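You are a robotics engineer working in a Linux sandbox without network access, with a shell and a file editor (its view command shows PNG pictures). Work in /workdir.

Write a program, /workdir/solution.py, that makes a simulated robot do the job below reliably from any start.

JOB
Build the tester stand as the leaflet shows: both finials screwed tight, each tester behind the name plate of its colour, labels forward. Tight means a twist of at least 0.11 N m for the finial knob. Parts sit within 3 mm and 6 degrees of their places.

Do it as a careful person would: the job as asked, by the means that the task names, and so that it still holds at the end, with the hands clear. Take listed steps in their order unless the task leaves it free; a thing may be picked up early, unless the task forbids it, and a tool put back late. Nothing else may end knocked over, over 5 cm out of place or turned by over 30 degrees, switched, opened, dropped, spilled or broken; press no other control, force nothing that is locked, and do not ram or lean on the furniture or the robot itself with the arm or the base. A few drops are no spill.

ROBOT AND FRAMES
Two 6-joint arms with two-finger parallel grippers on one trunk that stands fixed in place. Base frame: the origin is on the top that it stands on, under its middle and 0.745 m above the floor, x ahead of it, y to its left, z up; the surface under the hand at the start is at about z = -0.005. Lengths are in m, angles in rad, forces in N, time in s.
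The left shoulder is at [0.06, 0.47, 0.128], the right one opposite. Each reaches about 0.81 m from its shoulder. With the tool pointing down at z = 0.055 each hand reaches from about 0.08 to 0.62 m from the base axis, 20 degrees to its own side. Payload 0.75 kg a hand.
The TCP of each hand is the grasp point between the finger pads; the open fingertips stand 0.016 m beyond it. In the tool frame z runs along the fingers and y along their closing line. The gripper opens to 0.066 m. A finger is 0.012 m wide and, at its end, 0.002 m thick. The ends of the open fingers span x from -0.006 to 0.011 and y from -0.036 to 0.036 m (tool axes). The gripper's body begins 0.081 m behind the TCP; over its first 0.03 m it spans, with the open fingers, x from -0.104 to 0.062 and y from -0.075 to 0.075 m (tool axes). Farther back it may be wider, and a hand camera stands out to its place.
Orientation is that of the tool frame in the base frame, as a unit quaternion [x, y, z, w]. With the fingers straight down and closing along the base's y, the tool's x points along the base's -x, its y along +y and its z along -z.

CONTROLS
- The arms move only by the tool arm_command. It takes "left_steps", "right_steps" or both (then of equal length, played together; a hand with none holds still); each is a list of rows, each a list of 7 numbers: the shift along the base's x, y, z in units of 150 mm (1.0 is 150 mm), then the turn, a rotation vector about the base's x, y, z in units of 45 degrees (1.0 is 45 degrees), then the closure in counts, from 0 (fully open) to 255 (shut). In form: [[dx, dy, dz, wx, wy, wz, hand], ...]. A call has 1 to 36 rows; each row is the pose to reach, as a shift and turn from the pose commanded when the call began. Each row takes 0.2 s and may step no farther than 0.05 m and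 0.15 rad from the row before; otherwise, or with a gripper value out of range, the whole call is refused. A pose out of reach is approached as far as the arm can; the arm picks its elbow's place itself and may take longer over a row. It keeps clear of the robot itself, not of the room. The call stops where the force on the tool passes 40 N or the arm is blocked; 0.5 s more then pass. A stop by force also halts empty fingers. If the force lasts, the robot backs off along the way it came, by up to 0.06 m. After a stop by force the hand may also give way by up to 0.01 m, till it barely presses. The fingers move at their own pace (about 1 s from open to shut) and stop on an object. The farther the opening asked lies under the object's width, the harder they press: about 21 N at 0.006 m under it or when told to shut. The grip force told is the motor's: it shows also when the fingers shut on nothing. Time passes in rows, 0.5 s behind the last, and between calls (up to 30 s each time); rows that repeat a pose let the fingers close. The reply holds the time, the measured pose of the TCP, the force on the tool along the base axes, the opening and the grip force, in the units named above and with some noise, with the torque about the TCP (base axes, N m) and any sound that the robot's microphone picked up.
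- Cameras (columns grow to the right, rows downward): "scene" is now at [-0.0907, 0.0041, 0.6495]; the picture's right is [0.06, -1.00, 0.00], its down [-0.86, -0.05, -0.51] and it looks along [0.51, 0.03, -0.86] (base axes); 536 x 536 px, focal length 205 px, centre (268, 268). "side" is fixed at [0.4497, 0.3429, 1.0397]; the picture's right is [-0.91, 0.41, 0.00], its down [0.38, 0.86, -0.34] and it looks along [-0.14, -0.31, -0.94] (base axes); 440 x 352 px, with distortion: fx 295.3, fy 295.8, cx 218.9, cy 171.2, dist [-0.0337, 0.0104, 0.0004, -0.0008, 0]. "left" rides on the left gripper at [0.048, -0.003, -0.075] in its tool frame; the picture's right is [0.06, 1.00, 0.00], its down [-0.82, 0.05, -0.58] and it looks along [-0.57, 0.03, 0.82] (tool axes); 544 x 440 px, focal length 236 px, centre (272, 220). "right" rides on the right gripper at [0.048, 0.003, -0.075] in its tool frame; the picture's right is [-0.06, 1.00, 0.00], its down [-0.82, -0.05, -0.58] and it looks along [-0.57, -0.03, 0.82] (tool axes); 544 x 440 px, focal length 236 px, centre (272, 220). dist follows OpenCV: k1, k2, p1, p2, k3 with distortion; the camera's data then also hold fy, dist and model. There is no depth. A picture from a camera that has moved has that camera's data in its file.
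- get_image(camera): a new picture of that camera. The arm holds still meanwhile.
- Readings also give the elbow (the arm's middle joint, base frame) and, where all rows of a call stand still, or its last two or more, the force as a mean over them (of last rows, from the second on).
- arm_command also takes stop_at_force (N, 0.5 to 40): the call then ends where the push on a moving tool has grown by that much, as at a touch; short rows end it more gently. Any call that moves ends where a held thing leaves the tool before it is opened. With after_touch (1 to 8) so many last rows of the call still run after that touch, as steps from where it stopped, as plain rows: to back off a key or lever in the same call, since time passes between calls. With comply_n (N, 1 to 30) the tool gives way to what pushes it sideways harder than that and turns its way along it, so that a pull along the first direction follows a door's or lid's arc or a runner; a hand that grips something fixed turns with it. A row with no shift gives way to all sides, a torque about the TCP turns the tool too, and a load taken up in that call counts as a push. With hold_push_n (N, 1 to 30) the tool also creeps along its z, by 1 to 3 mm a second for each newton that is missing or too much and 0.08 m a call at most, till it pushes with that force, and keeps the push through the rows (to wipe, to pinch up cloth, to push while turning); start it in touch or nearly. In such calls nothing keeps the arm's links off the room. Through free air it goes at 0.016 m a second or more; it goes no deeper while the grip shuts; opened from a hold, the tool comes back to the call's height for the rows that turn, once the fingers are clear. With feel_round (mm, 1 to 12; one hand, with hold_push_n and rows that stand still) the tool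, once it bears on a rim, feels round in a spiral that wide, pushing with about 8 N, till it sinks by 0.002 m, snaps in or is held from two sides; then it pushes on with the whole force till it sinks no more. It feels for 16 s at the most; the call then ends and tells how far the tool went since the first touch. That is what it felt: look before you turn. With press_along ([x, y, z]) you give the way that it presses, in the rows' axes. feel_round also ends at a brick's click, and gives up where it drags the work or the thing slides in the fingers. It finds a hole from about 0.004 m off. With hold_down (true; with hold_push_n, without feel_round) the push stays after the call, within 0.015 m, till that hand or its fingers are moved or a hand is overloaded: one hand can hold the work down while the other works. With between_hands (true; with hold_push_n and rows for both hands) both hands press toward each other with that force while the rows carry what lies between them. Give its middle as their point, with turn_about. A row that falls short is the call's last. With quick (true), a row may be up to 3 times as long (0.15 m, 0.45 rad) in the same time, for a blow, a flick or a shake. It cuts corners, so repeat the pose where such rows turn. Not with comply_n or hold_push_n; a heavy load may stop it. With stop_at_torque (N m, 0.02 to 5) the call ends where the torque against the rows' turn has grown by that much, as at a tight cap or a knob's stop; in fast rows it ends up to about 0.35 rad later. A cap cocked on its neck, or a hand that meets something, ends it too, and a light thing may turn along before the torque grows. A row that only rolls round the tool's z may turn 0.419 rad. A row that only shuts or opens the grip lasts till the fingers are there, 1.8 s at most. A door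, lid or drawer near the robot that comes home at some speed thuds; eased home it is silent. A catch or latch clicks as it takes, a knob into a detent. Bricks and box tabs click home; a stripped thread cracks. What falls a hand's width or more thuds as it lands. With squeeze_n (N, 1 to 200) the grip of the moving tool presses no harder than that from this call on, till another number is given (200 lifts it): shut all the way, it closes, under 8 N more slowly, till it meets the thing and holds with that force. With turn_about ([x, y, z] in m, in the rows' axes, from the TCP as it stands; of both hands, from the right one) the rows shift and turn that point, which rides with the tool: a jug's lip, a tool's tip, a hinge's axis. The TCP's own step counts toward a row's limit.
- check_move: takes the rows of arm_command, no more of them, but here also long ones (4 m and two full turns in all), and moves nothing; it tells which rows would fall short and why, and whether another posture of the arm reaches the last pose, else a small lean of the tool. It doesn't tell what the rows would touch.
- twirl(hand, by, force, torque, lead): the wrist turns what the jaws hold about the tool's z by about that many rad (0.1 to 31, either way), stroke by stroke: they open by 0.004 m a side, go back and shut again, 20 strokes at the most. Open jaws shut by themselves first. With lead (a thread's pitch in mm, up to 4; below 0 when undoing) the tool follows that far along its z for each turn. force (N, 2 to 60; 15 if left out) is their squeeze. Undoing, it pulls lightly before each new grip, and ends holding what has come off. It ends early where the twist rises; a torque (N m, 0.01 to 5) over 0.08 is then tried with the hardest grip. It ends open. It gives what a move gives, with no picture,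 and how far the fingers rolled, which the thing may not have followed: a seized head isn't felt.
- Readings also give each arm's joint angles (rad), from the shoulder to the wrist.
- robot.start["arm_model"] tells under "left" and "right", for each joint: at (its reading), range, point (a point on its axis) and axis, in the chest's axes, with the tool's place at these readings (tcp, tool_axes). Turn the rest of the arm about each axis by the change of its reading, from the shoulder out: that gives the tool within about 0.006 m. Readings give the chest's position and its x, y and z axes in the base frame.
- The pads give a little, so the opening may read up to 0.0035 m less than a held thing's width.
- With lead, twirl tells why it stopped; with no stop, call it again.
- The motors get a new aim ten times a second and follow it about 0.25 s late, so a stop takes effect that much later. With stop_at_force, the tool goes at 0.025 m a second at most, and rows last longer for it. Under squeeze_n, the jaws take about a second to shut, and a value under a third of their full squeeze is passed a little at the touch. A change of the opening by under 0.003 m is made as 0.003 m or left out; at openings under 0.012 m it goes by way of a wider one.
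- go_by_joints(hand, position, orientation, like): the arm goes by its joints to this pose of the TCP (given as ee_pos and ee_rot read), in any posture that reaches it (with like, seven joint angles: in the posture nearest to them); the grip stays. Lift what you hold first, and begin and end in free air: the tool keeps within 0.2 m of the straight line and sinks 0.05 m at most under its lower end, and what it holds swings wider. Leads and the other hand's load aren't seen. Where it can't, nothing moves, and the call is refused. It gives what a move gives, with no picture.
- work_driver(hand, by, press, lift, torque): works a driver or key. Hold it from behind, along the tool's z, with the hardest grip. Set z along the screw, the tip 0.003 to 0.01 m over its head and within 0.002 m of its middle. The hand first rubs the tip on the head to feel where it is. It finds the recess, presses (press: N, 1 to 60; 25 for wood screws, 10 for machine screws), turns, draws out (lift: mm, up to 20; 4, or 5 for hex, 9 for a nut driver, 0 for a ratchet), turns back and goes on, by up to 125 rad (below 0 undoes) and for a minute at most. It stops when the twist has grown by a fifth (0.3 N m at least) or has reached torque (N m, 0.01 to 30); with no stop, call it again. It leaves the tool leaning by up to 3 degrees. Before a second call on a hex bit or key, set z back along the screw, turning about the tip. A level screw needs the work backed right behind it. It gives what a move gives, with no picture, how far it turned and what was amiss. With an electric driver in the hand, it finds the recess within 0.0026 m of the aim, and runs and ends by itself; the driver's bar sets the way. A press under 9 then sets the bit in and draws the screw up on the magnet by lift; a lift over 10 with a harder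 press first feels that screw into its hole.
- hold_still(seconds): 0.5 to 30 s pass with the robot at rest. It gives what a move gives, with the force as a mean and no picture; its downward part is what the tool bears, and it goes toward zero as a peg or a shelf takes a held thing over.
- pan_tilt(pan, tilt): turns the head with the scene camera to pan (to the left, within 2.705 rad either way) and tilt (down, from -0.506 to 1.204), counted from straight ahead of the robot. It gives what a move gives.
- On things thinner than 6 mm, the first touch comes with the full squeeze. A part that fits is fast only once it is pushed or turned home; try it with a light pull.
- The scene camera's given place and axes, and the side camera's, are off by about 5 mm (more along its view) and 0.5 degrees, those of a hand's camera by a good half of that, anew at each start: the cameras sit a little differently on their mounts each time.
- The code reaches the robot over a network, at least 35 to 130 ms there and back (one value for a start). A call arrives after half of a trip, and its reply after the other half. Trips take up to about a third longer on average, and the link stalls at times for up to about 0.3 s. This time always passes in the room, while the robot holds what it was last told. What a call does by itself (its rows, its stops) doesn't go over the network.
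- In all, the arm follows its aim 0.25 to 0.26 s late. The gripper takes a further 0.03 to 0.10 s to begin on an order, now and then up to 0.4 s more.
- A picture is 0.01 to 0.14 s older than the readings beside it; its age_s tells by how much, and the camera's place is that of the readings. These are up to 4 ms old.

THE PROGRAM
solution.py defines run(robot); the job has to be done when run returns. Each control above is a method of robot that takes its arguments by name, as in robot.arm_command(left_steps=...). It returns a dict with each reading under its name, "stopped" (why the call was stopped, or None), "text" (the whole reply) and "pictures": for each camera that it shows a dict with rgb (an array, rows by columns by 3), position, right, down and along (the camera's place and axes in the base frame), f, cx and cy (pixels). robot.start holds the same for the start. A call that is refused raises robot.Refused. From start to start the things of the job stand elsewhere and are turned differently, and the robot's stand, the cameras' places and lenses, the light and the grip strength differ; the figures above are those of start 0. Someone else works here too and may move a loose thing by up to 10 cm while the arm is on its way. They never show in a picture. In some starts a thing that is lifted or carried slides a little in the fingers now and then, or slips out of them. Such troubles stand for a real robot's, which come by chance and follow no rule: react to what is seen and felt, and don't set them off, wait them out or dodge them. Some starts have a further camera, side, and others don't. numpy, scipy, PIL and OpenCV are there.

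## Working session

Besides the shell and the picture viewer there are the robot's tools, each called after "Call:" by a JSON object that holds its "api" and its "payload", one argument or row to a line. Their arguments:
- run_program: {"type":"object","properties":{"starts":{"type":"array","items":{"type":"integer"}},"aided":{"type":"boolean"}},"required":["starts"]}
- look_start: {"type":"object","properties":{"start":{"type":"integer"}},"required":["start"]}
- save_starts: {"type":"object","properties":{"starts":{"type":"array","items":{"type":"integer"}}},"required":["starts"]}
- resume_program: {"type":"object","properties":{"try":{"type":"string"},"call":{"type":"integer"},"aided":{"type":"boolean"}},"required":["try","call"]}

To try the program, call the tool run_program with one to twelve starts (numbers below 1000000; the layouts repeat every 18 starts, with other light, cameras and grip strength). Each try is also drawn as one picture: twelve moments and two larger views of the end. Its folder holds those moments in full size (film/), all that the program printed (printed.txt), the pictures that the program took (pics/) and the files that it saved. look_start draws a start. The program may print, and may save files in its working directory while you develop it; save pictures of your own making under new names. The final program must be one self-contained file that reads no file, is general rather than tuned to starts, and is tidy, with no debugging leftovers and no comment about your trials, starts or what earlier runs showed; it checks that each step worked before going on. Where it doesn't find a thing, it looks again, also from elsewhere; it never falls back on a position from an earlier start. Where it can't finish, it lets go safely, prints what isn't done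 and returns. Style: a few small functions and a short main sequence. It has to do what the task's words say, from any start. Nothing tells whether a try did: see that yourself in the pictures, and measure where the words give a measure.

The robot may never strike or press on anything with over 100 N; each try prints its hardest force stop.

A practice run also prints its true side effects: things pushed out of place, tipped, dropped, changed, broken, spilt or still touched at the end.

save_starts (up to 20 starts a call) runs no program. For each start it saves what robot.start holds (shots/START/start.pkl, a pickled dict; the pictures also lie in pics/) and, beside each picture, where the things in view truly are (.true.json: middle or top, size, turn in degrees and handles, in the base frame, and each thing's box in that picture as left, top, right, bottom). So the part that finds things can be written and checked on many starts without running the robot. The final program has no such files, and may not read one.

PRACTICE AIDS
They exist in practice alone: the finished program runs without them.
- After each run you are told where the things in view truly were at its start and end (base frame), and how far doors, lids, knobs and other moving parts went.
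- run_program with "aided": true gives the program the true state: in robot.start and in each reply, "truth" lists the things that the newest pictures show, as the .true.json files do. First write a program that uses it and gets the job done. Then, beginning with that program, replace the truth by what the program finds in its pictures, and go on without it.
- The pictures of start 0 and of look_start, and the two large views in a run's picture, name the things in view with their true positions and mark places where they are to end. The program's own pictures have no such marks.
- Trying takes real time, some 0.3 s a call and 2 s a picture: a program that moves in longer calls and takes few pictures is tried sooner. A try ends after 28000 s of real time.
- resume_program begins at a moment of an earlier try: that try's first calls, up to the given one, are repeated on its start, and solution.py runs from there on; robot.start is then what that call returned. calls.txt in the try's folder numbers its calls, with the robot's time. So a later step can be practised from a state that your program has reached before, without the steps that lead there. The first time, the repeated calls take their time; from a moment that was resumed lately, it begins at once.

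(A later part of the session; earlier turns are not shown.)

View /workdir/runs/036_start96/film.png

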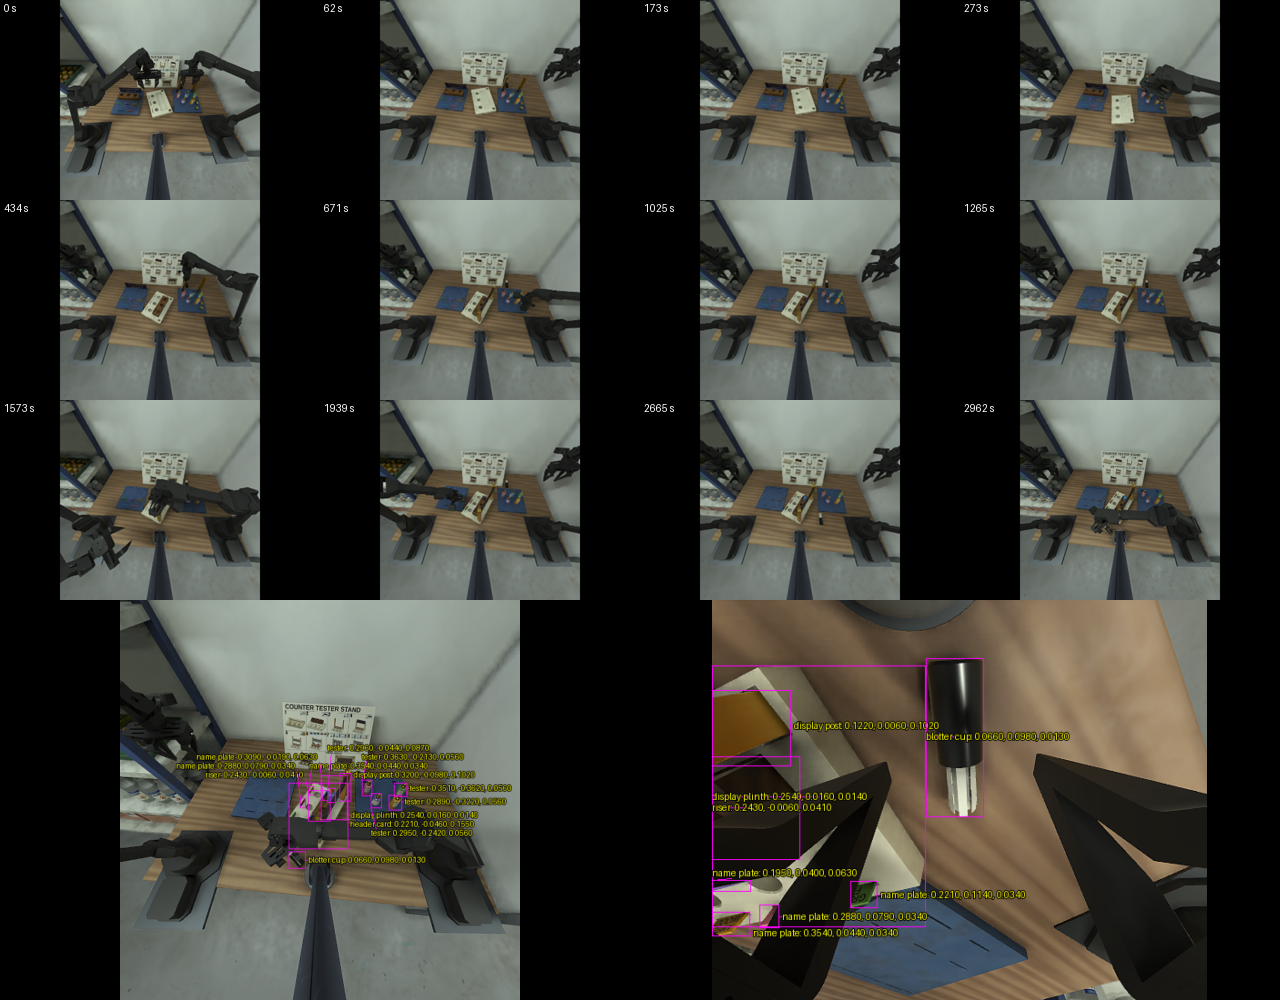

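```bash
cd /workdir; ls runs/036_start96 runs/036_start96/film; ls runs/036_start96/pics | tail -12; tail -5 runs/036_start96/calls.txt; grep -v "arm_command$\|get_image$" runs/036_start96/calls.txt | cut -c1-150; cat runs/036_start96/pics/$(ls runs/036_start96/pics | grep json | tail -1) | cut -c1-600
```

```text
runs/036_start96:
calls.txt
film
film.png
pics
printed.txt
solution.py

runs/036_start96/film:
00_0s.png
01_62s.png
02_173s.png
03_273s.png
04_434s.png
05_671s.png
06_1025s.png
07_1265s.png
08_1573s.png
09_1939s.png
10_2665s.png
11_2962s.png
972_left.json
972_left.png
985_right.json
985_right.png
986_left.json
986_left.png
987_right.json
987_right.png
997_left.json
997_left.png
998_right.json
998_right.png
1254 2955.9 s get_image
1255 2958.2 s arm_command
1256 2960.0 s arm_command
1257 2961.9 s arm_command
1258 2962.0 s get_image
5 13.9 s pan_tilt
113 277.5 s pan_tilt
{"position": [0.2098, -0.0677, 0.3033], "right": [-0.501, 0.8644, 0.0437], "down": [0.57, 0.2916, 0.7682], "along": [0.6512, 0.4097, -0.6388], "f": 236.1, "cx": 272.0, "cy": 220.0, "age_s": 0.033}
```

```bash
cd /workdir && ls && wc -l src/*.py && cat src/e_arm.py
```

```text
__pycache__
build.sh
cal1.pkl
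dev.py
ed.py
kin.py
lay.py
lg.sh
lib0.py
meas.py
meas2.py
meas3.py
meas4.py
meas5.py
meas6.py
mont.py
montage.py
o1.txt
o2.txt
pics
pl.sh
resume.py
runs
shots
smoke.py
solution.py
src
src_v1
src_v22
start0
t1.py
t10.py
t11.py
t12.py
t13.py
t14.py
t15.py
t16.py
t17.py
t18.py
t19.py
t2.py
t20.py
t21.py
t22.py
t23.py
t24.py
t25.py
t26.py
t27.py
t28.py
t29.py
t3.py
t30.py
t31.py
t32.py
t33.py
t34.py
t35.py
t36.py
t37.py
t38.py
t39.py
t4.py
t40.py
t41.py
t42.py
t43.py
t44.py
t45.py
t46.py
t47.py
t48.py
t49.py
t5.py
t50.py
t51.py
t52.py
t53.py
t54.py
t55.py
t56.py
t57.py
t58.py
t59.py
t6.py
t60.py
t61.py
t62.py
t63.py
t64.py
t65.py
t66.py
t67.py
t68.py
t69.py
t7.py
t70.py
t71.py
t72.py
t73.py
t74.py
t8.py
t9.py
tools.py
twirl.txt
v
x_back.py
x_ctl.py
x_drop.py
x_hdr.py
x_noise.py
x_noise2.py
x_plinth.py
x_screw.py
  161 src/a_geometry.py
   56 src/b_parts.py
  176 src/c_vision.py
   62 src/d_kinematics.py
  217 src/e_arm.py
  103 src/f_cell.py
  230 src/g_finding.py
  151 src/h_survey.py
  192 src/i_planning.py
  411 src/j_handling.py
   33 src/z_main.py
 1792 total


# ---------------------------------------------------------------- an arm

OPEN = 66.
TRAVEL_GAP = 25.
TOUCH_FORCE = 9.  # N
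FRICTION_LEAD = np.array([5, 11, 7, 1, 1.5, 4]) * 1e-3  # how far each joint trails its aim, rad
USUAL_SAG = np.array([0, -9, -7, 0, -6, 0]) * 1e-3  # how far the aims lie off to bear the arm's weight
UP = np.array([0., 0., 1.])
CLEAR_SIGHT = np.array([-0.33, 0, 0.94])  # the camera's ray that passes the fingertips, tool axes


def camera_pose(picture):
    axes = Rotation.from_matrix(np.c_[picture["right"], picture["down"], picture["along"]])
    return twist(np.r_[np.multiply(picture["position"], 1000), axes.as_rotvec()])


def hand_solids(tool, width):
    return [(FINGER, tool @ np.diag([1, side, 1, 1]) @ shift(y=width / 2)) for side in (1, -1)] + [(PALM, tool)]


class Arm:
    """Moves an arm by its true poses, making up for the give and friction of its joints."""

    def __init__(self, cell, side, sign):
        self.cell, self.side, self.sign = cell, side, sign
        self.links = Linkage((60, 470 * sign, 128))
        self.home = self.links.read_joints(shift(290, 420 * sign, 300) @ pointing(0, 5))
        self.mount = inv(self.reading) @ camera_pose(cell.readings["pictures"][side])
        self.aim, self.sag, self.lead = self.q + USUAL_SAG, USUAL_SAG, np.zeros(6)
        self.opening, self.load, self.grip, self.first_grip = OPEN, None, None, None
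        self.white = np.full(3, 180, np.float32)

    @property
    def reading(self):
        place, quaternion = (self.cell.readings[self.side + name] for name in ("_ee_pos", "_ee_rot"))
        return twist(np.r_[np.multiply(place, 1000), Rotation.from_quat(quaternion).as_rotvec()])

    @property
    def q(self):
        return self.links.read_joints(self.reading)

    @property
    def pose(self):
        return self.links.true_pose(self.q)

    @property
    def width(self):
        return 1000 * self.cell.readings[self.side + "_gripper_width"]

    @property
    def bears_down(self):
        return self.cell.readings[self.side + "_contact_force"][2] > TOUCH_FORCE

    @property
    def other(self):
        return self.cell.arms[self.sign > 0]

    def camera(self, q):
        return self.links.true_pose(q) @ self.mount @ twist(self.links.errors[-6:])

    def bearing(self, point):
        x, y, _ = point - self.links.shoulder
        return np.arctan2(y, x) / DEG

    def solids(self, q, width=None):
        """The fingers, the palm, the links and what the hand holds."""
        tool = self.links.true_pose(q)
        held = [(self.load.shape, tool @ self.grip)] if self.load else []
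        upper, _, lower, *_ = self.links.chain(q + self.links.errors[:6])
        return hand_solids(tool, width or self.width) + [(LOWER_LINK, lower), (UPPER_LINK, upper)] + held

    def between(self, a, b, step):
        """Joint angles from a to b, at most `step` apart for the tool."""
        move = difference(self.links.read_pose(b), self.links.read_pose(a))
        count = int(np.ceil(max(norm(move[:3]) / step, norm(move[3:]) / 0.14, abs(b - a).max() / 0.2)))
        stops = np.linspace(a, b, count + 1)
        return [b] if count < 2 else [q for pair in zip(stops, stops[1:]) for q in self.between(*pair, step)]

    def follow(self, path, step=40, rest=2):
        """Goes through a list of joint angles, then stands still for `rest` rows."""
        aims, last = [self.aim], self.q
        for q in path:
            moving = abs(q - last) > 2e-3
            self.lead, last = np.where(moving, FRICTION_LEAD * np.sign(q - last), self.lead), np.where(moving, q, last)
            aims += self.between(aims[-1], np.clip(q + self.lead + self.sag, *JOINT_RANGE), step)
        self.command(aims[1:] + aims[-1:] * rest)

    def command(self, aims, **options):
        """Sends joint angles as rows. Tells whether a rising torque ended them; any other stop is a trouble."""
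        for chunk in np.array_split(aims, 1 + (len(aims) - 1) // 36):
            start = self.links.read_pose(self.aim)
            moves = [difference(self.links.read_pose(q), start) / np.repeat([150, 45 * DEG], 3) for q in chunk]
            rows = [move.tolist() + [round(255 * (1 - self.opening / OPEN))] for move in moves]
            reply = self.cell.call("arm_command", **{self.side + "_steps": rows}, **options)
            self.aim, stop = chunk[-1], reply["stopped"] or "out of reach" * ("out of reach" in reply["text"])
            if stop:
                self.aim, self.sag, self.lead = self.q + USUAL_SAG, USUAL_SAG, np.zeros(6)
                if "torque" in stop:
                    return True
                raise Trouble(f"the {self.side} arm did not get there ({stop})")
        return False

    def set_fingers(self, opening):
        self.opening = opening
        self.command([self.aim] * 6)

    def still_holds(self):
        self.set_fingers(0)
        return self.width > 0.7

    def roll(self, to, **options):
        """Turns the last joint alone."""
        angles = np.linspace(self.aim[5], to, 2 + int(abs(to - self.aim[5]) / 0.14))[1:]
        return self.command([np.r_[self.aim[:5], angle] for angle in angles], **options)

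    def trim(self):
        """Measures the sag; the arm has to be in free air."""
        self.sag = self.aim - self.lead - self.q

    def slide(self, pose, step=15, rest=2):
        """Moves the tool in a straight line."""
        start = self.pose
        move = difference(pose, start)
        shares = np.linspace(0, 1, 2 + int(norm(move[:3]) / step))[1:]
        self.follow([self.links.joints_for(moved(start, move * share)) for share in shares], rest=rest)

    def approach(self, pose, point=(0, 0, 0), way=UP, within=0.6):
        """Comes down along `way` in ever shorter steps, till a point of the tool is in place or the hand touches.

        The large joints stick when they reverse, so small misses are made up by leaning the tool.
        """
        pivot, wrist = pose @ shift(*point), [0, 0, -HAND_LENGTH]
        for wanted in (30, 17, 9, 4, 1.5, 0.5, 0, 0, 0):
            self.trim()
            miss = difference(self.pose @ shift(*point), pivot)
            left = miss[2] / way[2]
            if left < 1.3 and norm(miss[:2]) < within and abs(miss[5]) < 0.7 * within * DEG:
                return
            if wanted < 2 or left > wanted + 3:
                x, y, _ = apply(self.pose, wrist) - apply(pose, wrist) - way * max(left, 0)
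                lean = np.array([0, 0, 0, -y, x, 0]) / (apply(pose, wrist)[2] - pivot[2, 3])
                leaning = moved(pivot, lean * (norm(lean) < 0.8 * DEG)) @ inv(shift(*point))
                self.slide(shift(*way * np.clip(left, 0, wanted) + UP * np.clip(left, -1.5, 0)) @ leaning, step=5)
                if self.bears_down:
                    return self.follow([self.q])

    def route(self, goal):
        """A way to these joint angles that keeps clear of everything, grown from both of its ends."""
        start, others = self.q, self.cell.obstacles(self)
        ends = [(q, self.cell.gap(self.solids(q), others, TRAVEL_GAP) - 2) for q in (start, goal)]

        def is_clear(a, b):
            for q in RNG.permutation(self.between(a, b, 20)):
                needed = min(TRAVEL_GAP - attempt / 30, *[gap + 60 * norm((q - end)[:3]) for end, gap in ends])
                if self.cell.gap(self.solids(q), others, needed) < needed:
                    return False
            return True

        outward, inward = trees = [[start]], [[goal]]
        pairs = [(outward[0], inward[0])]
        for attempt in range(450):
            for one, other in pairs:
                if is_clear(one[-1], other[-1]):
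                    return one[1:] + other[::-1]
            tree, far, wild = trees[attempt % 2], trees[1 - attempt % 2], attempt >= 10
            path, pairs = tree[RNG.integers(len(tree)) if wild else -1], []
            q = path[-1] + (far[0][0] - path[-1]) * RNG.random(6) * (wild and RNG.random() < 0.3)
            hop = 45 * UP + wild * RNG.normal(size=3) * 50
            q = self.links.read_joints(shift(*hop) @ self.links.read_pose(q))
            if self.links.allows(q, 0.11) and is_clear(path[-1], q):
                tree.append(path + [q])
                nearest = min(far, key=lambda other: norm((other[-1] - q) * [3, 3, 3, 1, 1, 0.3]))
                pairs = [(outward[-1], inward[-1]), (nearest, tree[-1]) if attempt % 2 else (tree[-1], nearest)]
        raise Trouble(f"no free way for the {self.side} arm")

    def travel(self, goal):
        stops = [self.q] + self.route(goal)
        path = stops[:1] + [q for pair in zip(stops, stops[1:]) for q in self.between(*pair, 35)]
        self.follow(path[1:-1] + [goal + (path[-2] - goal) * share for share in (0.4, 0.1, 0)], step=48)
        self.trim()
        # An unusual sag means that the robot's aim is not quite where it is thought to be.
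        self.sag = USUAL_SAG + np.clip(0.75 * (self.sag - USUAL_SAG), -0.015, 0.015)
        self.aim = self.q + self.lead + self.sag

    def park(self):
        if abs(self.q - self.home).max() > 0.1:
            self.travel(self.home)

    def photograph(self):
        picture = self.cell.robot.get_image(camera=self.side)["pictures"][self.side]
        q = self.links.read_joints(camera_pose(picture) @ inv(self.mount))
        fingers = hand_solids(self.links.true_pose(q), self.width)[:2]
        view = View(picture, self.camera(q), fingers + self.other.solids(self.other.q)[:5])
        view.arm, view.q = self, q
        return view

    def look_at(self, points, distance, swing=0., tilt=0., roll=0., avoid=(), face=None):
        """A picture of some points, from a free stand near the one given that shows most of them."""
        others, points = self.cell.obstacles(self), np.atleast_2d(points)
        target, self.opening = points.mean(0), OPEN
        for attempt in range(800):
            far, side, lean, spin = [distance, swing, tilt, roll] + RNG.normal(size=4) * [4, 4, 2, 4] * attempt ** 0.5
            tool = pointing(self.bearing(target) + side, lean, spin)
            q = self.links.joints_for(shift(*target - apply(tool, self.mount[:3, 3] + far * CLEAR_SIGHT)) @ tool, 0)
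            if self.links.allows(q, 0.1) and lean < 55:
                eye, body = self.camera(q)[:3, 3], self.solids(q, OPEN)
                sights = points + 35 * unit(eye - points)
                hidden = np.any([shape.hides(apply(inv(pose), eye), apply(inv(pose), sights), 3)
                                 for shape, pose in others if shape is not UNEXPLORED], axis=0)
                hidden |= face is not None and abs(unit(eye - target) @ face) < 0.5
                if (hidden.mean() <= attempt / 400 and self.cell.gap(body, others, TRAVEL_GAP) >= TRAVEL_GAP
                        and clearance(body, avoid, 45) >= 45):
                    self.travel(q)
                    return self.photograph()
        raise Trouble(f"the {self.side} camera cannot get a view")
```

```bash
cd /workdir && cat src/j_handling.py src/z_main.py
```

```text
# ---------------------------------------------------------------- picking and placing

PECKS = [(0, 0), (0, 0), *circle(0, 0, 0, 1.5, 6)[[0, 3, 1, 4, 2, 5], :2]]
LEAST_FRICTION, SEATING_TORQUE, FINIAL_TORQUE = 0.06, 0.06, 0.17  # N m; the last two count beyond the wrist's friction
STROKE = 2.8  # rad to either side of the last joint's zero
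FINIAL_FOOT = 22  # how far a finial's foot stands beyond the tool point as it is screwed
IN_HAND, MOST_LEAN = spread([1.5, 0.8, 1.5], [0.8, 2, 0.5]), spread(0, [5, 5, 0])
STANDS_ALONE = {POST: 6, PLATE: 3.5}  # how deep in its recess a part can't topple


def look(cell, eyes, thing, holder):
    """Pictures from these arms' cameras, by which what bears the thing is located anew."""
    views = [arm.photograph() for arm in eyes]
    if holder:
        seen = [track(cell, cell.plinth, views[:1], spread([2, 2, 1.5], [0, 0, 0.5]))]
        seen += [align(cell, view) for view in views[1:]]
        for post in cell.posts:
            if holder is post or thing is cell.header:
                cell.move(post, post.seat.pose)
                seen.append(track(cell, post, views, spread([0.4, 0.4, 0], [0.3, 0.3, 0])))
        if len(eyes) > 1 and not any(seen):
            raise Trouble(f"the {holder.name} is not where it was")
    return views


def check_resting(cell, eyes, thing):
    """Locates a thing finely from where the hands are; it counts as lost if it isn't there."""
    views = look(cell, eyes, thing, thing.holder)
    if thing is cell.plinth:
        if not track(cell, thing, views, spread([5, 5, 1], [0, 0, 2])):
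            raise Trouble("the plinth is not where it was")
    elif not recognise(cell, thing, views):
        cell.lose(thing, thing.pose)
        raise Trouble(f"the {thing.name} is not where it should be")
    log("SEEN", thing, thing.pose)  # LOG


def squared(grip, shape):
    """A held thing's pose in the tool, set flat against the pads."""
    across = unit(grip[1, :3] * [1, 1, 0]) if shape in ROUND else grip[1, :3].round()
    grip = twist([0, 0, 0, *np.cross(grip[:3, :3] @ across, [0, 1, 0])]) @ grip
    return shift(y=-grip[1, 3] * (abs(grip[1, 3]) < 10)) @ grip


def is_possible(cell, shape, pose, goal):
    """Whether a shape at this pose keeps out of all solids, but for the recess of its goal."""
    points = apply(pose, shape.points)
    points = points[shape.distance(apply(inv(goal), points)) > 3]
    return all((solid.distance(apply(inv(at), points)) > -2).all() for solid, at in cell.solids())


def colour_share(thing, pose, views):
    """How much of a thing at this pose shows its colour just within its edges."""
    points = apply(pose, [0.85 * thing.shape.points + 0.15 * thing.shape.middle])
    return np.mean([view.likeness(points, thing.hue) for view in views])


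def swivelled(cell, arm, views):
    """The held thing's pose in the tool after that swivel between the pads which the views bear out best."""
    def evidence(grip):
        outlines = [Outline(view, arm.load.shape, tool @ grip, screens=cell.solids()) for view in views]
        edges = [outline.agreement(outline.pixels[None], 1.5)[0] / (len(outline.pixels) + 10) for outline in outlines
                 if len(outline.pixels)]
        return sum(edges) / len(views) + colour_share(arm.load, tool @ grip, views)

    tool = arm.pose
    return max((shift(z=4) @ turn(y=angle) @ shift(z=-4) @ arm.grip for angle in range(-54, 55, 2)), key=evidence)


def check_held(cell, arm, views, goal):
    """Locates the held thing: where it was first gripped, where it was last seen, or farther off."""
    shape, tool = arm.load.shape, arm.pose
    if shape is HEADER and len(views) < 2:  # its own hand's camera sees it only edge on
        return
    slack = IN_HAND * np.repeat([1, 0.01 if shape is FINIAL else 1], 3)
    farther = (swivelled(cell, arm, views), [3, 1, 3, 1, 1, 1]) if shape is HEADER else (arm.grip, [4, 1, 4, 2, 5, 3])
    first, last, slid = (Fit(shape, tool @ squared(grip, shape), views, slack * wider, cell.solids(), tool)
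                         for grip, wider in ((arm.first_grip, 1), (arm.grip, 1), farther))
    doubts = {first: 0, last: 0.03, slid: 0.06 if shape is HEADER or is_possible(cell, shape, slid.pose, goal) else 1}
    fit = max(doubts, key=lambda fit: fit.quality + 1.3 * colour_share(arm.load, fit.pose, views) - doubts[fit])
    if fit.quality < 0.3:
        raise Trouble(f"the {arm.load.name} has shifted in the fingers")
    arm.grip = inv(tool) @ fit.pose @ turn(z=heading(inv(fit.pose) @ tool @ arm.grip) * (shape in ROUND))
    if shape is TESTER:
        label = read_label(cell, arm.load, tool @ arm.grip, views)
        arm.grip = arm.grip @ turn(z=label * (abs(label) < 25))
    log("HELD", arm.load, tool @ arm.grip)  # LOG


def grasp(cell, arm, thing, grip):
    """Closes the hand on a thing, unless a close look shows that it needs another grip."""
    arm.other.park()
    arm.opening, planned = OPEN, thing.pose
    arm.travel(arm.links.joints_for(backed_off(planned @ grip.pose)))
    check_resting(cell, [arm], thing)
    if (abs(difference(thing.pose, planned)) > spread(6, 8)).any():
        return False
    tool = thing.pose @ grip.pose
    arm.opening = min(grip.width + 16, OPEN)
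    is_flat = thing.shape is PLATE and not is_upright(thing.pose)
    arm.approach(shift(z=3 * is_flat) @ tool, way=way_out(tool), within=1.2)
    log("at grip", difference(arm.pose, tool) / spread(1, 1))  # LOG
    if is_flat:
        sink(arm, 12, 2)
    if norm(difference(arm.pose, tool)[:3]) > 5 + 2 * is_flat:
        raise Trouble(f"the hand does not get to the {thing.name}")
    arm.set_fingers(0)
    log("gripped", thing.name, round(arm.width, 1), difference(arm.pose, tool) / spread(1, 1))  # LOG
    if not max(grip.width - 3.5, 0.7) < arm.width < grip.width + 1.4 + thing.shape.radius / 70:
        if thing is not cell.plinth:
            cell.lose(thing, thing.pose)
        raise Trouble(f"the fingers missed the {thing.name}")
    arm.load = thing
    arm.grip = arm.first_grip = shift(y=-(inv(arm.pose) @ tool)[1, 3]) @ inv(arm.pose) @ thing.pose
    return True


def sink(arm, most, step=5):
    """Lowers the hand till it, or what it holds, bears on something."""
    start = arm.pose
    for depth in np.arange(step, most + step, step):
        arm.slide(shift(z=-depth) @ start, step=5)
        log("   sink", depth, difference(arm.pose, start)[:3].round(1), arm.cell.readings[arm.side + "_contact_force"])  # LOG
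        if (arm.pose - start)[2, 3] + depth > 2.5 and arm.bears_down:
            break
    arm.follow([arm.q])


def bring_observer(arm, goal, depth):
    """Has the other hand's camera watch the place where the held thing goes in, if it can."""
    foot = arm.load.shape.points[arm.load.shape.points[:, 2] == 0]
    seated = goal @ inv(arm.grip)
    room = [solid for tool in (arm.pose, seated, backed_off(seated)) for solid in arm.solids(arm.links.joints_for(tool))]
    if arm.load.shape is FINIAL:
        room += [(PALM, seated @ turn(z=angle)) for angle in range(0, 360, 45)]
    try:
        points = apply(shift(z=depth + 15) @ goal, foot)
        arm.other.look_at([*points, *np.minimum(points, [np.inf, np.inf, 80])], 280 + goal[2, 3] / 4,
                          25 * arm.other.sign, 35, avoid=room, face=goal[:3, 1] if arm.load.shape is HEADER else None)
        return [arm.other]
    except Trouble:
        return []


def between_posts(cell, goal):
    """The header card's pose between the tops of the posts, as the cameras see them."""
    left, right = (apply(post.pose, (0, 0, 180))[:2] for post in cell.posts)
    return shift(*(left + right) / 2, goal[2, 3]) @ turn(z=np.arctan2(*(right - left)[::-1]) / DEG)


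def in_tray_slot(cell, thing, goal, views):
    """A goal in a tray's slot, shifted to where the views show that slot."""
    track_trays(cell, views)
    return shift(*min(((slot.pose - goal)[:3, 3] for slot in slots(cell, thing)), key=norm)) @ goal


def tool_for(cell, arm, goal):
    """The tool that has the held thing at its goal. In a cramped place, a thing that has swivelled may lean a little."""
    lean = np.clip(difference(goal @ inv(arm.first_grip), goal @ inv(arm.grip)), -MOST_LEAN, MOST_LEAN)
    tools = [moved(goal, lean * share) @ inv(arm.grip) for share in (0, 0.5, 1)]
    gaps = np.array([cell.gap(hand_solids(tool, arm.width), cell.solids(), 2) for tool in tools])
    if gaps.max() < -3:
        raise Trouble(f"the {arm.load.name} sits too far askew in the fingers")
    log("gaps", gaps)  # LOG
    return tools[np.argmax(gaps - [0, 1.5, 3])]


def insert(cell, arm, spot):
    """Carries the held thing to a spot and lowers it, again and again till the cameras show it in."""
    thing, (goal, depth, holder) = arm.load, spot
    foot = thing.shape.points[thing.shape.points[:, 2] == 0]
    on_holder = inv(holder.pose) @ goal if holder else None

    def sight():
        """Locates the goal and the thing anew; gives how far aside and how high its foot is."""
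        nonlocal goal
        views = look(cell, eyes, thing, holder)
        if holder:
            goal = holder.pose @ on_holder
        elif depth:
            goal = in_tray_slot(cell, thing, goal, views)
        if depth == GROOVE_DEPTH:
            goal = between_posts(cell, goal)
        check_held(cell, arm, views, goal)
        off = apply(arm.pose @ arm.grip, foot) - apply(goal, foot)
        log("sight", thing.name, "aside %.1f above %.1f" % (norm(off[:, :2].mean(0)), off[:, 2].max()), difference(arm.pose @ arm.grip, goal) / spread(1, 1))  # LOG
        return norm(off[:, :2].mean(0)), abs(off[:, 2]).max()

    def sinks_under(height, by):
        sink(arm, by)
        aside, above = sight()
        if height <= above < depth - STANDS_ALONE.get(thing.shape, depth):  # stuck half way, it drops as the grip is eased
            arm.set_fingers(arm.width + 8)
            arm.set_fingers(0)
            sink(arm, by)
            arm.first_grip = inv(arm.pose) @ goal
            aside, above = sight()
        return not depth or aside < 8 and above < height

    # The header card swivels in the fingers where a corner catches, so its entry is checked first.
    stages = [(depth - 5, 20)] * (depth == GROOVE_DEPTH) + [(min(2 + depth / 4, 7), depth + 16)]
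    arm.travel(arm.links.joints_for(shift(z=depth + LIFT) @ goal @ inv(arm.grip)))
    eyes = [arm] + (bring_observer(arm, goal, depth) if holder and depth else [])
    for peck in PECKS:
        sight()
        tool = tool_for(cell, arm, shift(*peck) @ goal)
        arm.approach(shift(z=depth + 3.5) @ tool, arm.grip[:3, 3], within=0.6 if depth else 2)
        log("hover", difference(arm.pose @ arm.grip, tool @ arm.grip) / spread(1, 1))  # LOG
        if all(sinks_under(*stage) for stage in stages):
            cell.move(thing, goal)
            thing.sunk, thing.holder = depth, holder
            return eyes
        lowest = apply(arm.pose @ arm.grip, foot)[:, 2].min()
        arm.slide(shift(z=goal[2, 3] + depth + LIFT - lowest) @ arm.pose, step=8)
    raise Trouble(f"the {thing.name} does not go in")


def over_stud(arm, post, height):
    """The tool, wound back for a stroke, when the foot of its finial is so high over a post at this pose."""
    tool = shift(*apply(post, (0, 0, 189 + height + FINIAL_FOOT))) @ pointing(0, 0)
    return tool @ turn(z=(-STROKE - arm.links.joints_for(tool)[5]) / DEG)


def post_lag(cell, arm, post, tool):
    """How far a post's stud lies from the held finial, along the closing line, after a pull to this pose."""
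    arm.slide(tool, step=3)
    views, foot, tip = [arm.photograph()], apply(arm.pose, arm.grip[:3, 3]), (0, 0, 196)
    fits = [Fit(POST, guess, views, spread([3, 3, 0], [1.5, 1.5, 1]), cell.solids(post) + cell.loads(), guess @ shift(z=190))
            for guess in (post.pose, shift(*foot - apply(post.pose, tip)) @ post.pose)]
    lag = apply(max(fits, key=lambda fit: fit.quality).pose, tip) - foot
    log("pulled", (lag @ tool[:3, :3]).round(1), difference(arm.pose, tool)[:3], cell.readings[arm.side + "_contact_force"])  # LOG
    return lag @ tool[:3, 1]


def start_thread(cell, arm, post):
    """Turns the held finial on a post's stud till the post follows a light pull to either side."""
    finial = arm.load
    arm.travel(arm.links.joints_for(over_stud(arm, post.pose, STUD_LENGTH + LIFT)))
    eyes = [arm] + bring_observer(arm, over_stud(arm, post.pose, 0) @ arm.grip, STUD_LENGTH)
    for peck in PECKS:
        check_held(cell, arm, look(cell, eyes, finial, post), finial.seat.pose)
        if arm.grip[2, 3] < FINIAL_FOOT - 7:
            raise Trouble(f"the {finial.name} has slid up between the fingers")
        tool = shift(*peck) @ over_stud(arm, post.pose, STUD_LENGTH - FINIAL_FOOT) @ shift(*-arm.grip[:3, 3])
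        arm.approach(shift(z=3.5) @ tool, arm.grip[:3, 3])
        log("hover", difference(arm.pose, tool) / spread(1, 1), arm.grip[:3, 3])  # LOG
        finial.pose, finial.sunk, finial.holder = finial.seat
        arm.slide(shift(z=-8) @ arm.pose, step=3)
        arm.roll(STROKE)
        lifted = shift(z=5) @ tool @ turn(z=2 * STROKE / DEG)
        arm.slide(lifted, step=3)
        one_way, other_way = (post_lag(cell, arm, post, lifted @ shift(y=aside)) for aside in (6, -6))
        arm.slide(lifted, step=3)
        if other_way - one_way < 4.5:
            arm.slide(shift(z=-5) @ lifted, step=3)
            return eyes
        arm.roll(-STROKE)
        arm.slide(shift(z=9) @ tool, step=3)
        finial.sunk, finial.holder = 0, None
    raise Trouble(f"the {finial.name} does not catch its thread")


def screw_tight(cell, arm):
    """Runs a finial down stroke by stroke, till it withstands the short turns that begin a stroke."""
    def twist_after(angle):
        arm.roll(angle - STROKE)
        log("   twist", angle, cell.readings[arm.side + "_ft_torque"][2])  # LOG
        return cell.readings[arm.side + "_ft_torque"][2]

    finial, friction, seems_down = arm.load, [], False
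    for _ in range(16):
        arm.set_fingers(42)
        friction.append(abs(twist_after(0)))
        arm.slide(over_stud(arm, finial.holder.seat.pose, 10))
        arm.approach(over_stud(arm, finial.holder.seat.pose, 0), within=1.2)
        arm.set_fingers(0)
        if arm.width < 21:
            raise Trouble(f"the fingers missed the {finial.name}")
        resistance, was_down, seems_down = 0, seems_down, False
        for angle in np.arange(0.1, 0.64, 0.05):  # the pads bite only once on each facet of the knob
            resistance = max(resistance, twist_after(angle) - max(np.mean(friction), LEAST_FRICTION))
            if resistance > FINIAL_TORQUE:
                finial.is_tight = True
                return
            if angle > 0.22 and resistance < 0.6 * FINIAL_TORQUE and not was_down:
                seems_down = arm.roll(STROKE, stop_at_torque=SEATING_TORQUE) or arm.width < 21
                break
        log("stroke", round(arm.q[5], 2), cell.readings[arm.side + "_ft_torque"][2], apply(inv(finial.pose), arm.pose[:3, 3]), round(arm.width, 1))  # LOG
    raise Trouble(f"the {finial.name} does not get tight")


def let_go(arm):
    """Opens a little and backs away."""
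    arm.load = None
    arm.set_fingers(min(arm.width + 16, OPEN))
    with suppress(Trouble):
        arm.slide(backed_off(arm.pose), step=10, rest=0)
    arm.set_fingers(OPEN)
    arm.trim()


def transfer(cell, thing, move):
    """Takes a thing to the move's spot or, if it doesn't go in there, back to where it was."""
    arm, origin, eyes = move.arm, thing.spot, [move.arm]
    if thing.holder not in cell.posts:
        thing.sunk, thing.holder, thing.is_tight = 0, None, False
        arm.slide(shift(z=origin.depth + LIFT + 4) @ arm.pose, step=6)
        arm.trim()
        try:
            eyes = start_thread(cell, arm, thing.base) if move.spot.holder in cell.posts else insert(cell, arm, move.spot)
        except Trouble:
            if not thing.sunk and arm.still_holds():
                arm.other.park()
                insert(cell, arm, origin)
                let_go(arm)
            raise
    if thing.holder in cell.posts:
        screw_tight(cell, arm)
    let_go(arm)
    check_resting(cell, eyes, thing)


def carry_out(cell, thing, move):
    """Makes a move. A grip that ends in trouble is remembered, so that another is tried next."""
    log("STATE", cell, thing)  # LOG
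    thing.failed_grips.append((move.arm, thing.pose @ move.grip.pose))
    if grasp(cell, move.arm, thing, move.grip):
        transfer(cell, thing, move)
    thing.failed_grips.pop()


def make_room(cell, thing):
    """Sets aside the nearest of the small parts that crowd a thing."""
    def distance(other):
        return cdist([other.pose[:2, 3]], apply(thing.pose, thing.shape.points)[:, :2]).min()

    loose = [part for part in cell.parts if part.shape in ROUND and part.pose is not None and not part.sunk]
    for part in sorted((part for part in loose if part is not thing and distance(part) < 100), key=distance):
        taking = ways(cell, part, part.spot)
        spots = [spot for spot in resting_spots(cell, part, 2) if distance(spot) > 110 and not spot.holder]
        moves = [move for spot in spots for move in ways(cell, part, spot, taking).values()]
        if moves:
            easiest = min(moves, key=lambda move: move.risk + taking[move.arm, move.grip.kind].risk)
            return carry_out(cell, part, plan(cell, part, easiest.spot))
    raise Trouble(f"no hand can bring the {thing.name} to its place")


def bring(cell, thing):
    """Gets a thing into its place, in as many moves as that takes."""
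    for moves_made in range(8):
        if thing.pose is None:
            raise Trouble(f"the {thing.name} is not to be found")
        if thing.is_done:
            return
        move = plan(cell, thing, thing.seat, moves_made)
        if move:
            carry_out(cell, thing, move)
        else:
            make_room(cell, thing)
    raise Trouble(f"the {thing.name} does not come right")


def set_ready(cell, finial):
    """Stands a finial where a hand can take it once the posts are up, if that is needed and can be done."""
    for _ in range(6):
        spot = finial.pose is not None and waiting_spot(cell, finial)
        move = spot and plan(cell, finial, spot)
        if not move:
            return
        carry_out(cell, finial, move)


def draw_near(cell):
    """Slides the plinth, which is too heavy to carry, to where both hands can work on it."""
    plinth = cell.plinth
    for _ in range(9):
        by = plinth_slide(cell)
        move = by is not None and plan(cell, plinth, Spot(moved(plinth.pose, by), 0, None))
        if not move:
            return
        _, arm, grip, (goal, *_) = move
        if grasp(cell, arm, plinth, grip):
            cell.slides_made += 1
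            lag, steps = np.zeros(6), 2 + int(max(abs(by) / spread(35, 12)))
            for share in [*np.linspace(1, 0, steps)[1:], 0]:
                wanted = moved(goal, -by * share)
                arm.slide(shift(z=3) @ moved(wanted, lag) @ inv(arm.grip), step=6)
                plinth.pose = level(arm.pose @ arm.grip, cell.table)
                if track(cell, plinth, [arm.photograph()], spread(4, [2, 2, 4])):
                    plinth.pose = level(plinth.pose, cell.table)
                    arm.grip = arm.grip @ inv(level(arm.pose @ arm.grip, cell.table)) @ plinth.pose
                lag = np.clip(lag + 0.7 * difference(wanted, plinth.pose), -spread(12, 4), spread(12, 4))
                log("slid", difference(plinth.pose, wanted) / spread(1, 1), difference(arm.pose @ arm.grip, plinth.pose)[2].round(1), round(arm.width, 1), cell.readings[arm.side + "_contact_force"])  # LOG
                if arm.width > grip.width + 3:  # a tight turn pries the fingers open, and needs a new grip
                    break
            arm.slide(plinth.pose @ inv(arm.grip), step=6)
            let_go(arm)
            check_resting(cell, [arm], plinth)


def clear_hands(cell):
    """Sets down whatever is still held, and notes that it has to be looked for."""
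    for arm in cell.arms:
        if arm.load not in (None, cell.plinth):
            if not arm.load.sunk and arm.still_holds():
                sink(arm, arm.pose[2, 3], 8)
            cell.lose(arm.load, level(arm.pose @ arm.grip, cell.table + 14))
        if arm.opening < OPEN:
            let_go(arm)


# ---------------------------------------------------------------- the job

def assemble(cell):
    """Follows the leaflet from the first step that is not done."""
    if not cell.riser.is_done:
        draw_near(cell)
        for finial in cell.finials:
            set_ready(cell, finial)
    for part in cell.parts:
        bring(cell, part)


def run(robot):
    """Looks at everything and builds what is missing, till a look shows the whole stand."""
    cell, look_over = Cell(robot), survey
    for _ in range(20):
        try:
            clear_hands(cell)
            look_over(cell)
            look_over = take_stock
            if all(part.is_done for part in cell.parts):
                print("The stand is built.")
                return
            assemble(cell)
        except Trouble as trouble:
            print(f"Trouble: {trouble}.")
    with suppress(Trouble):
        clear_hands(cell)
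        for arm in cell.arms:
            arm.park()
    print("Giving up. Not done:", ", ".join(part.name for part in cell.parts if not part.is_done) or "the last check")
```

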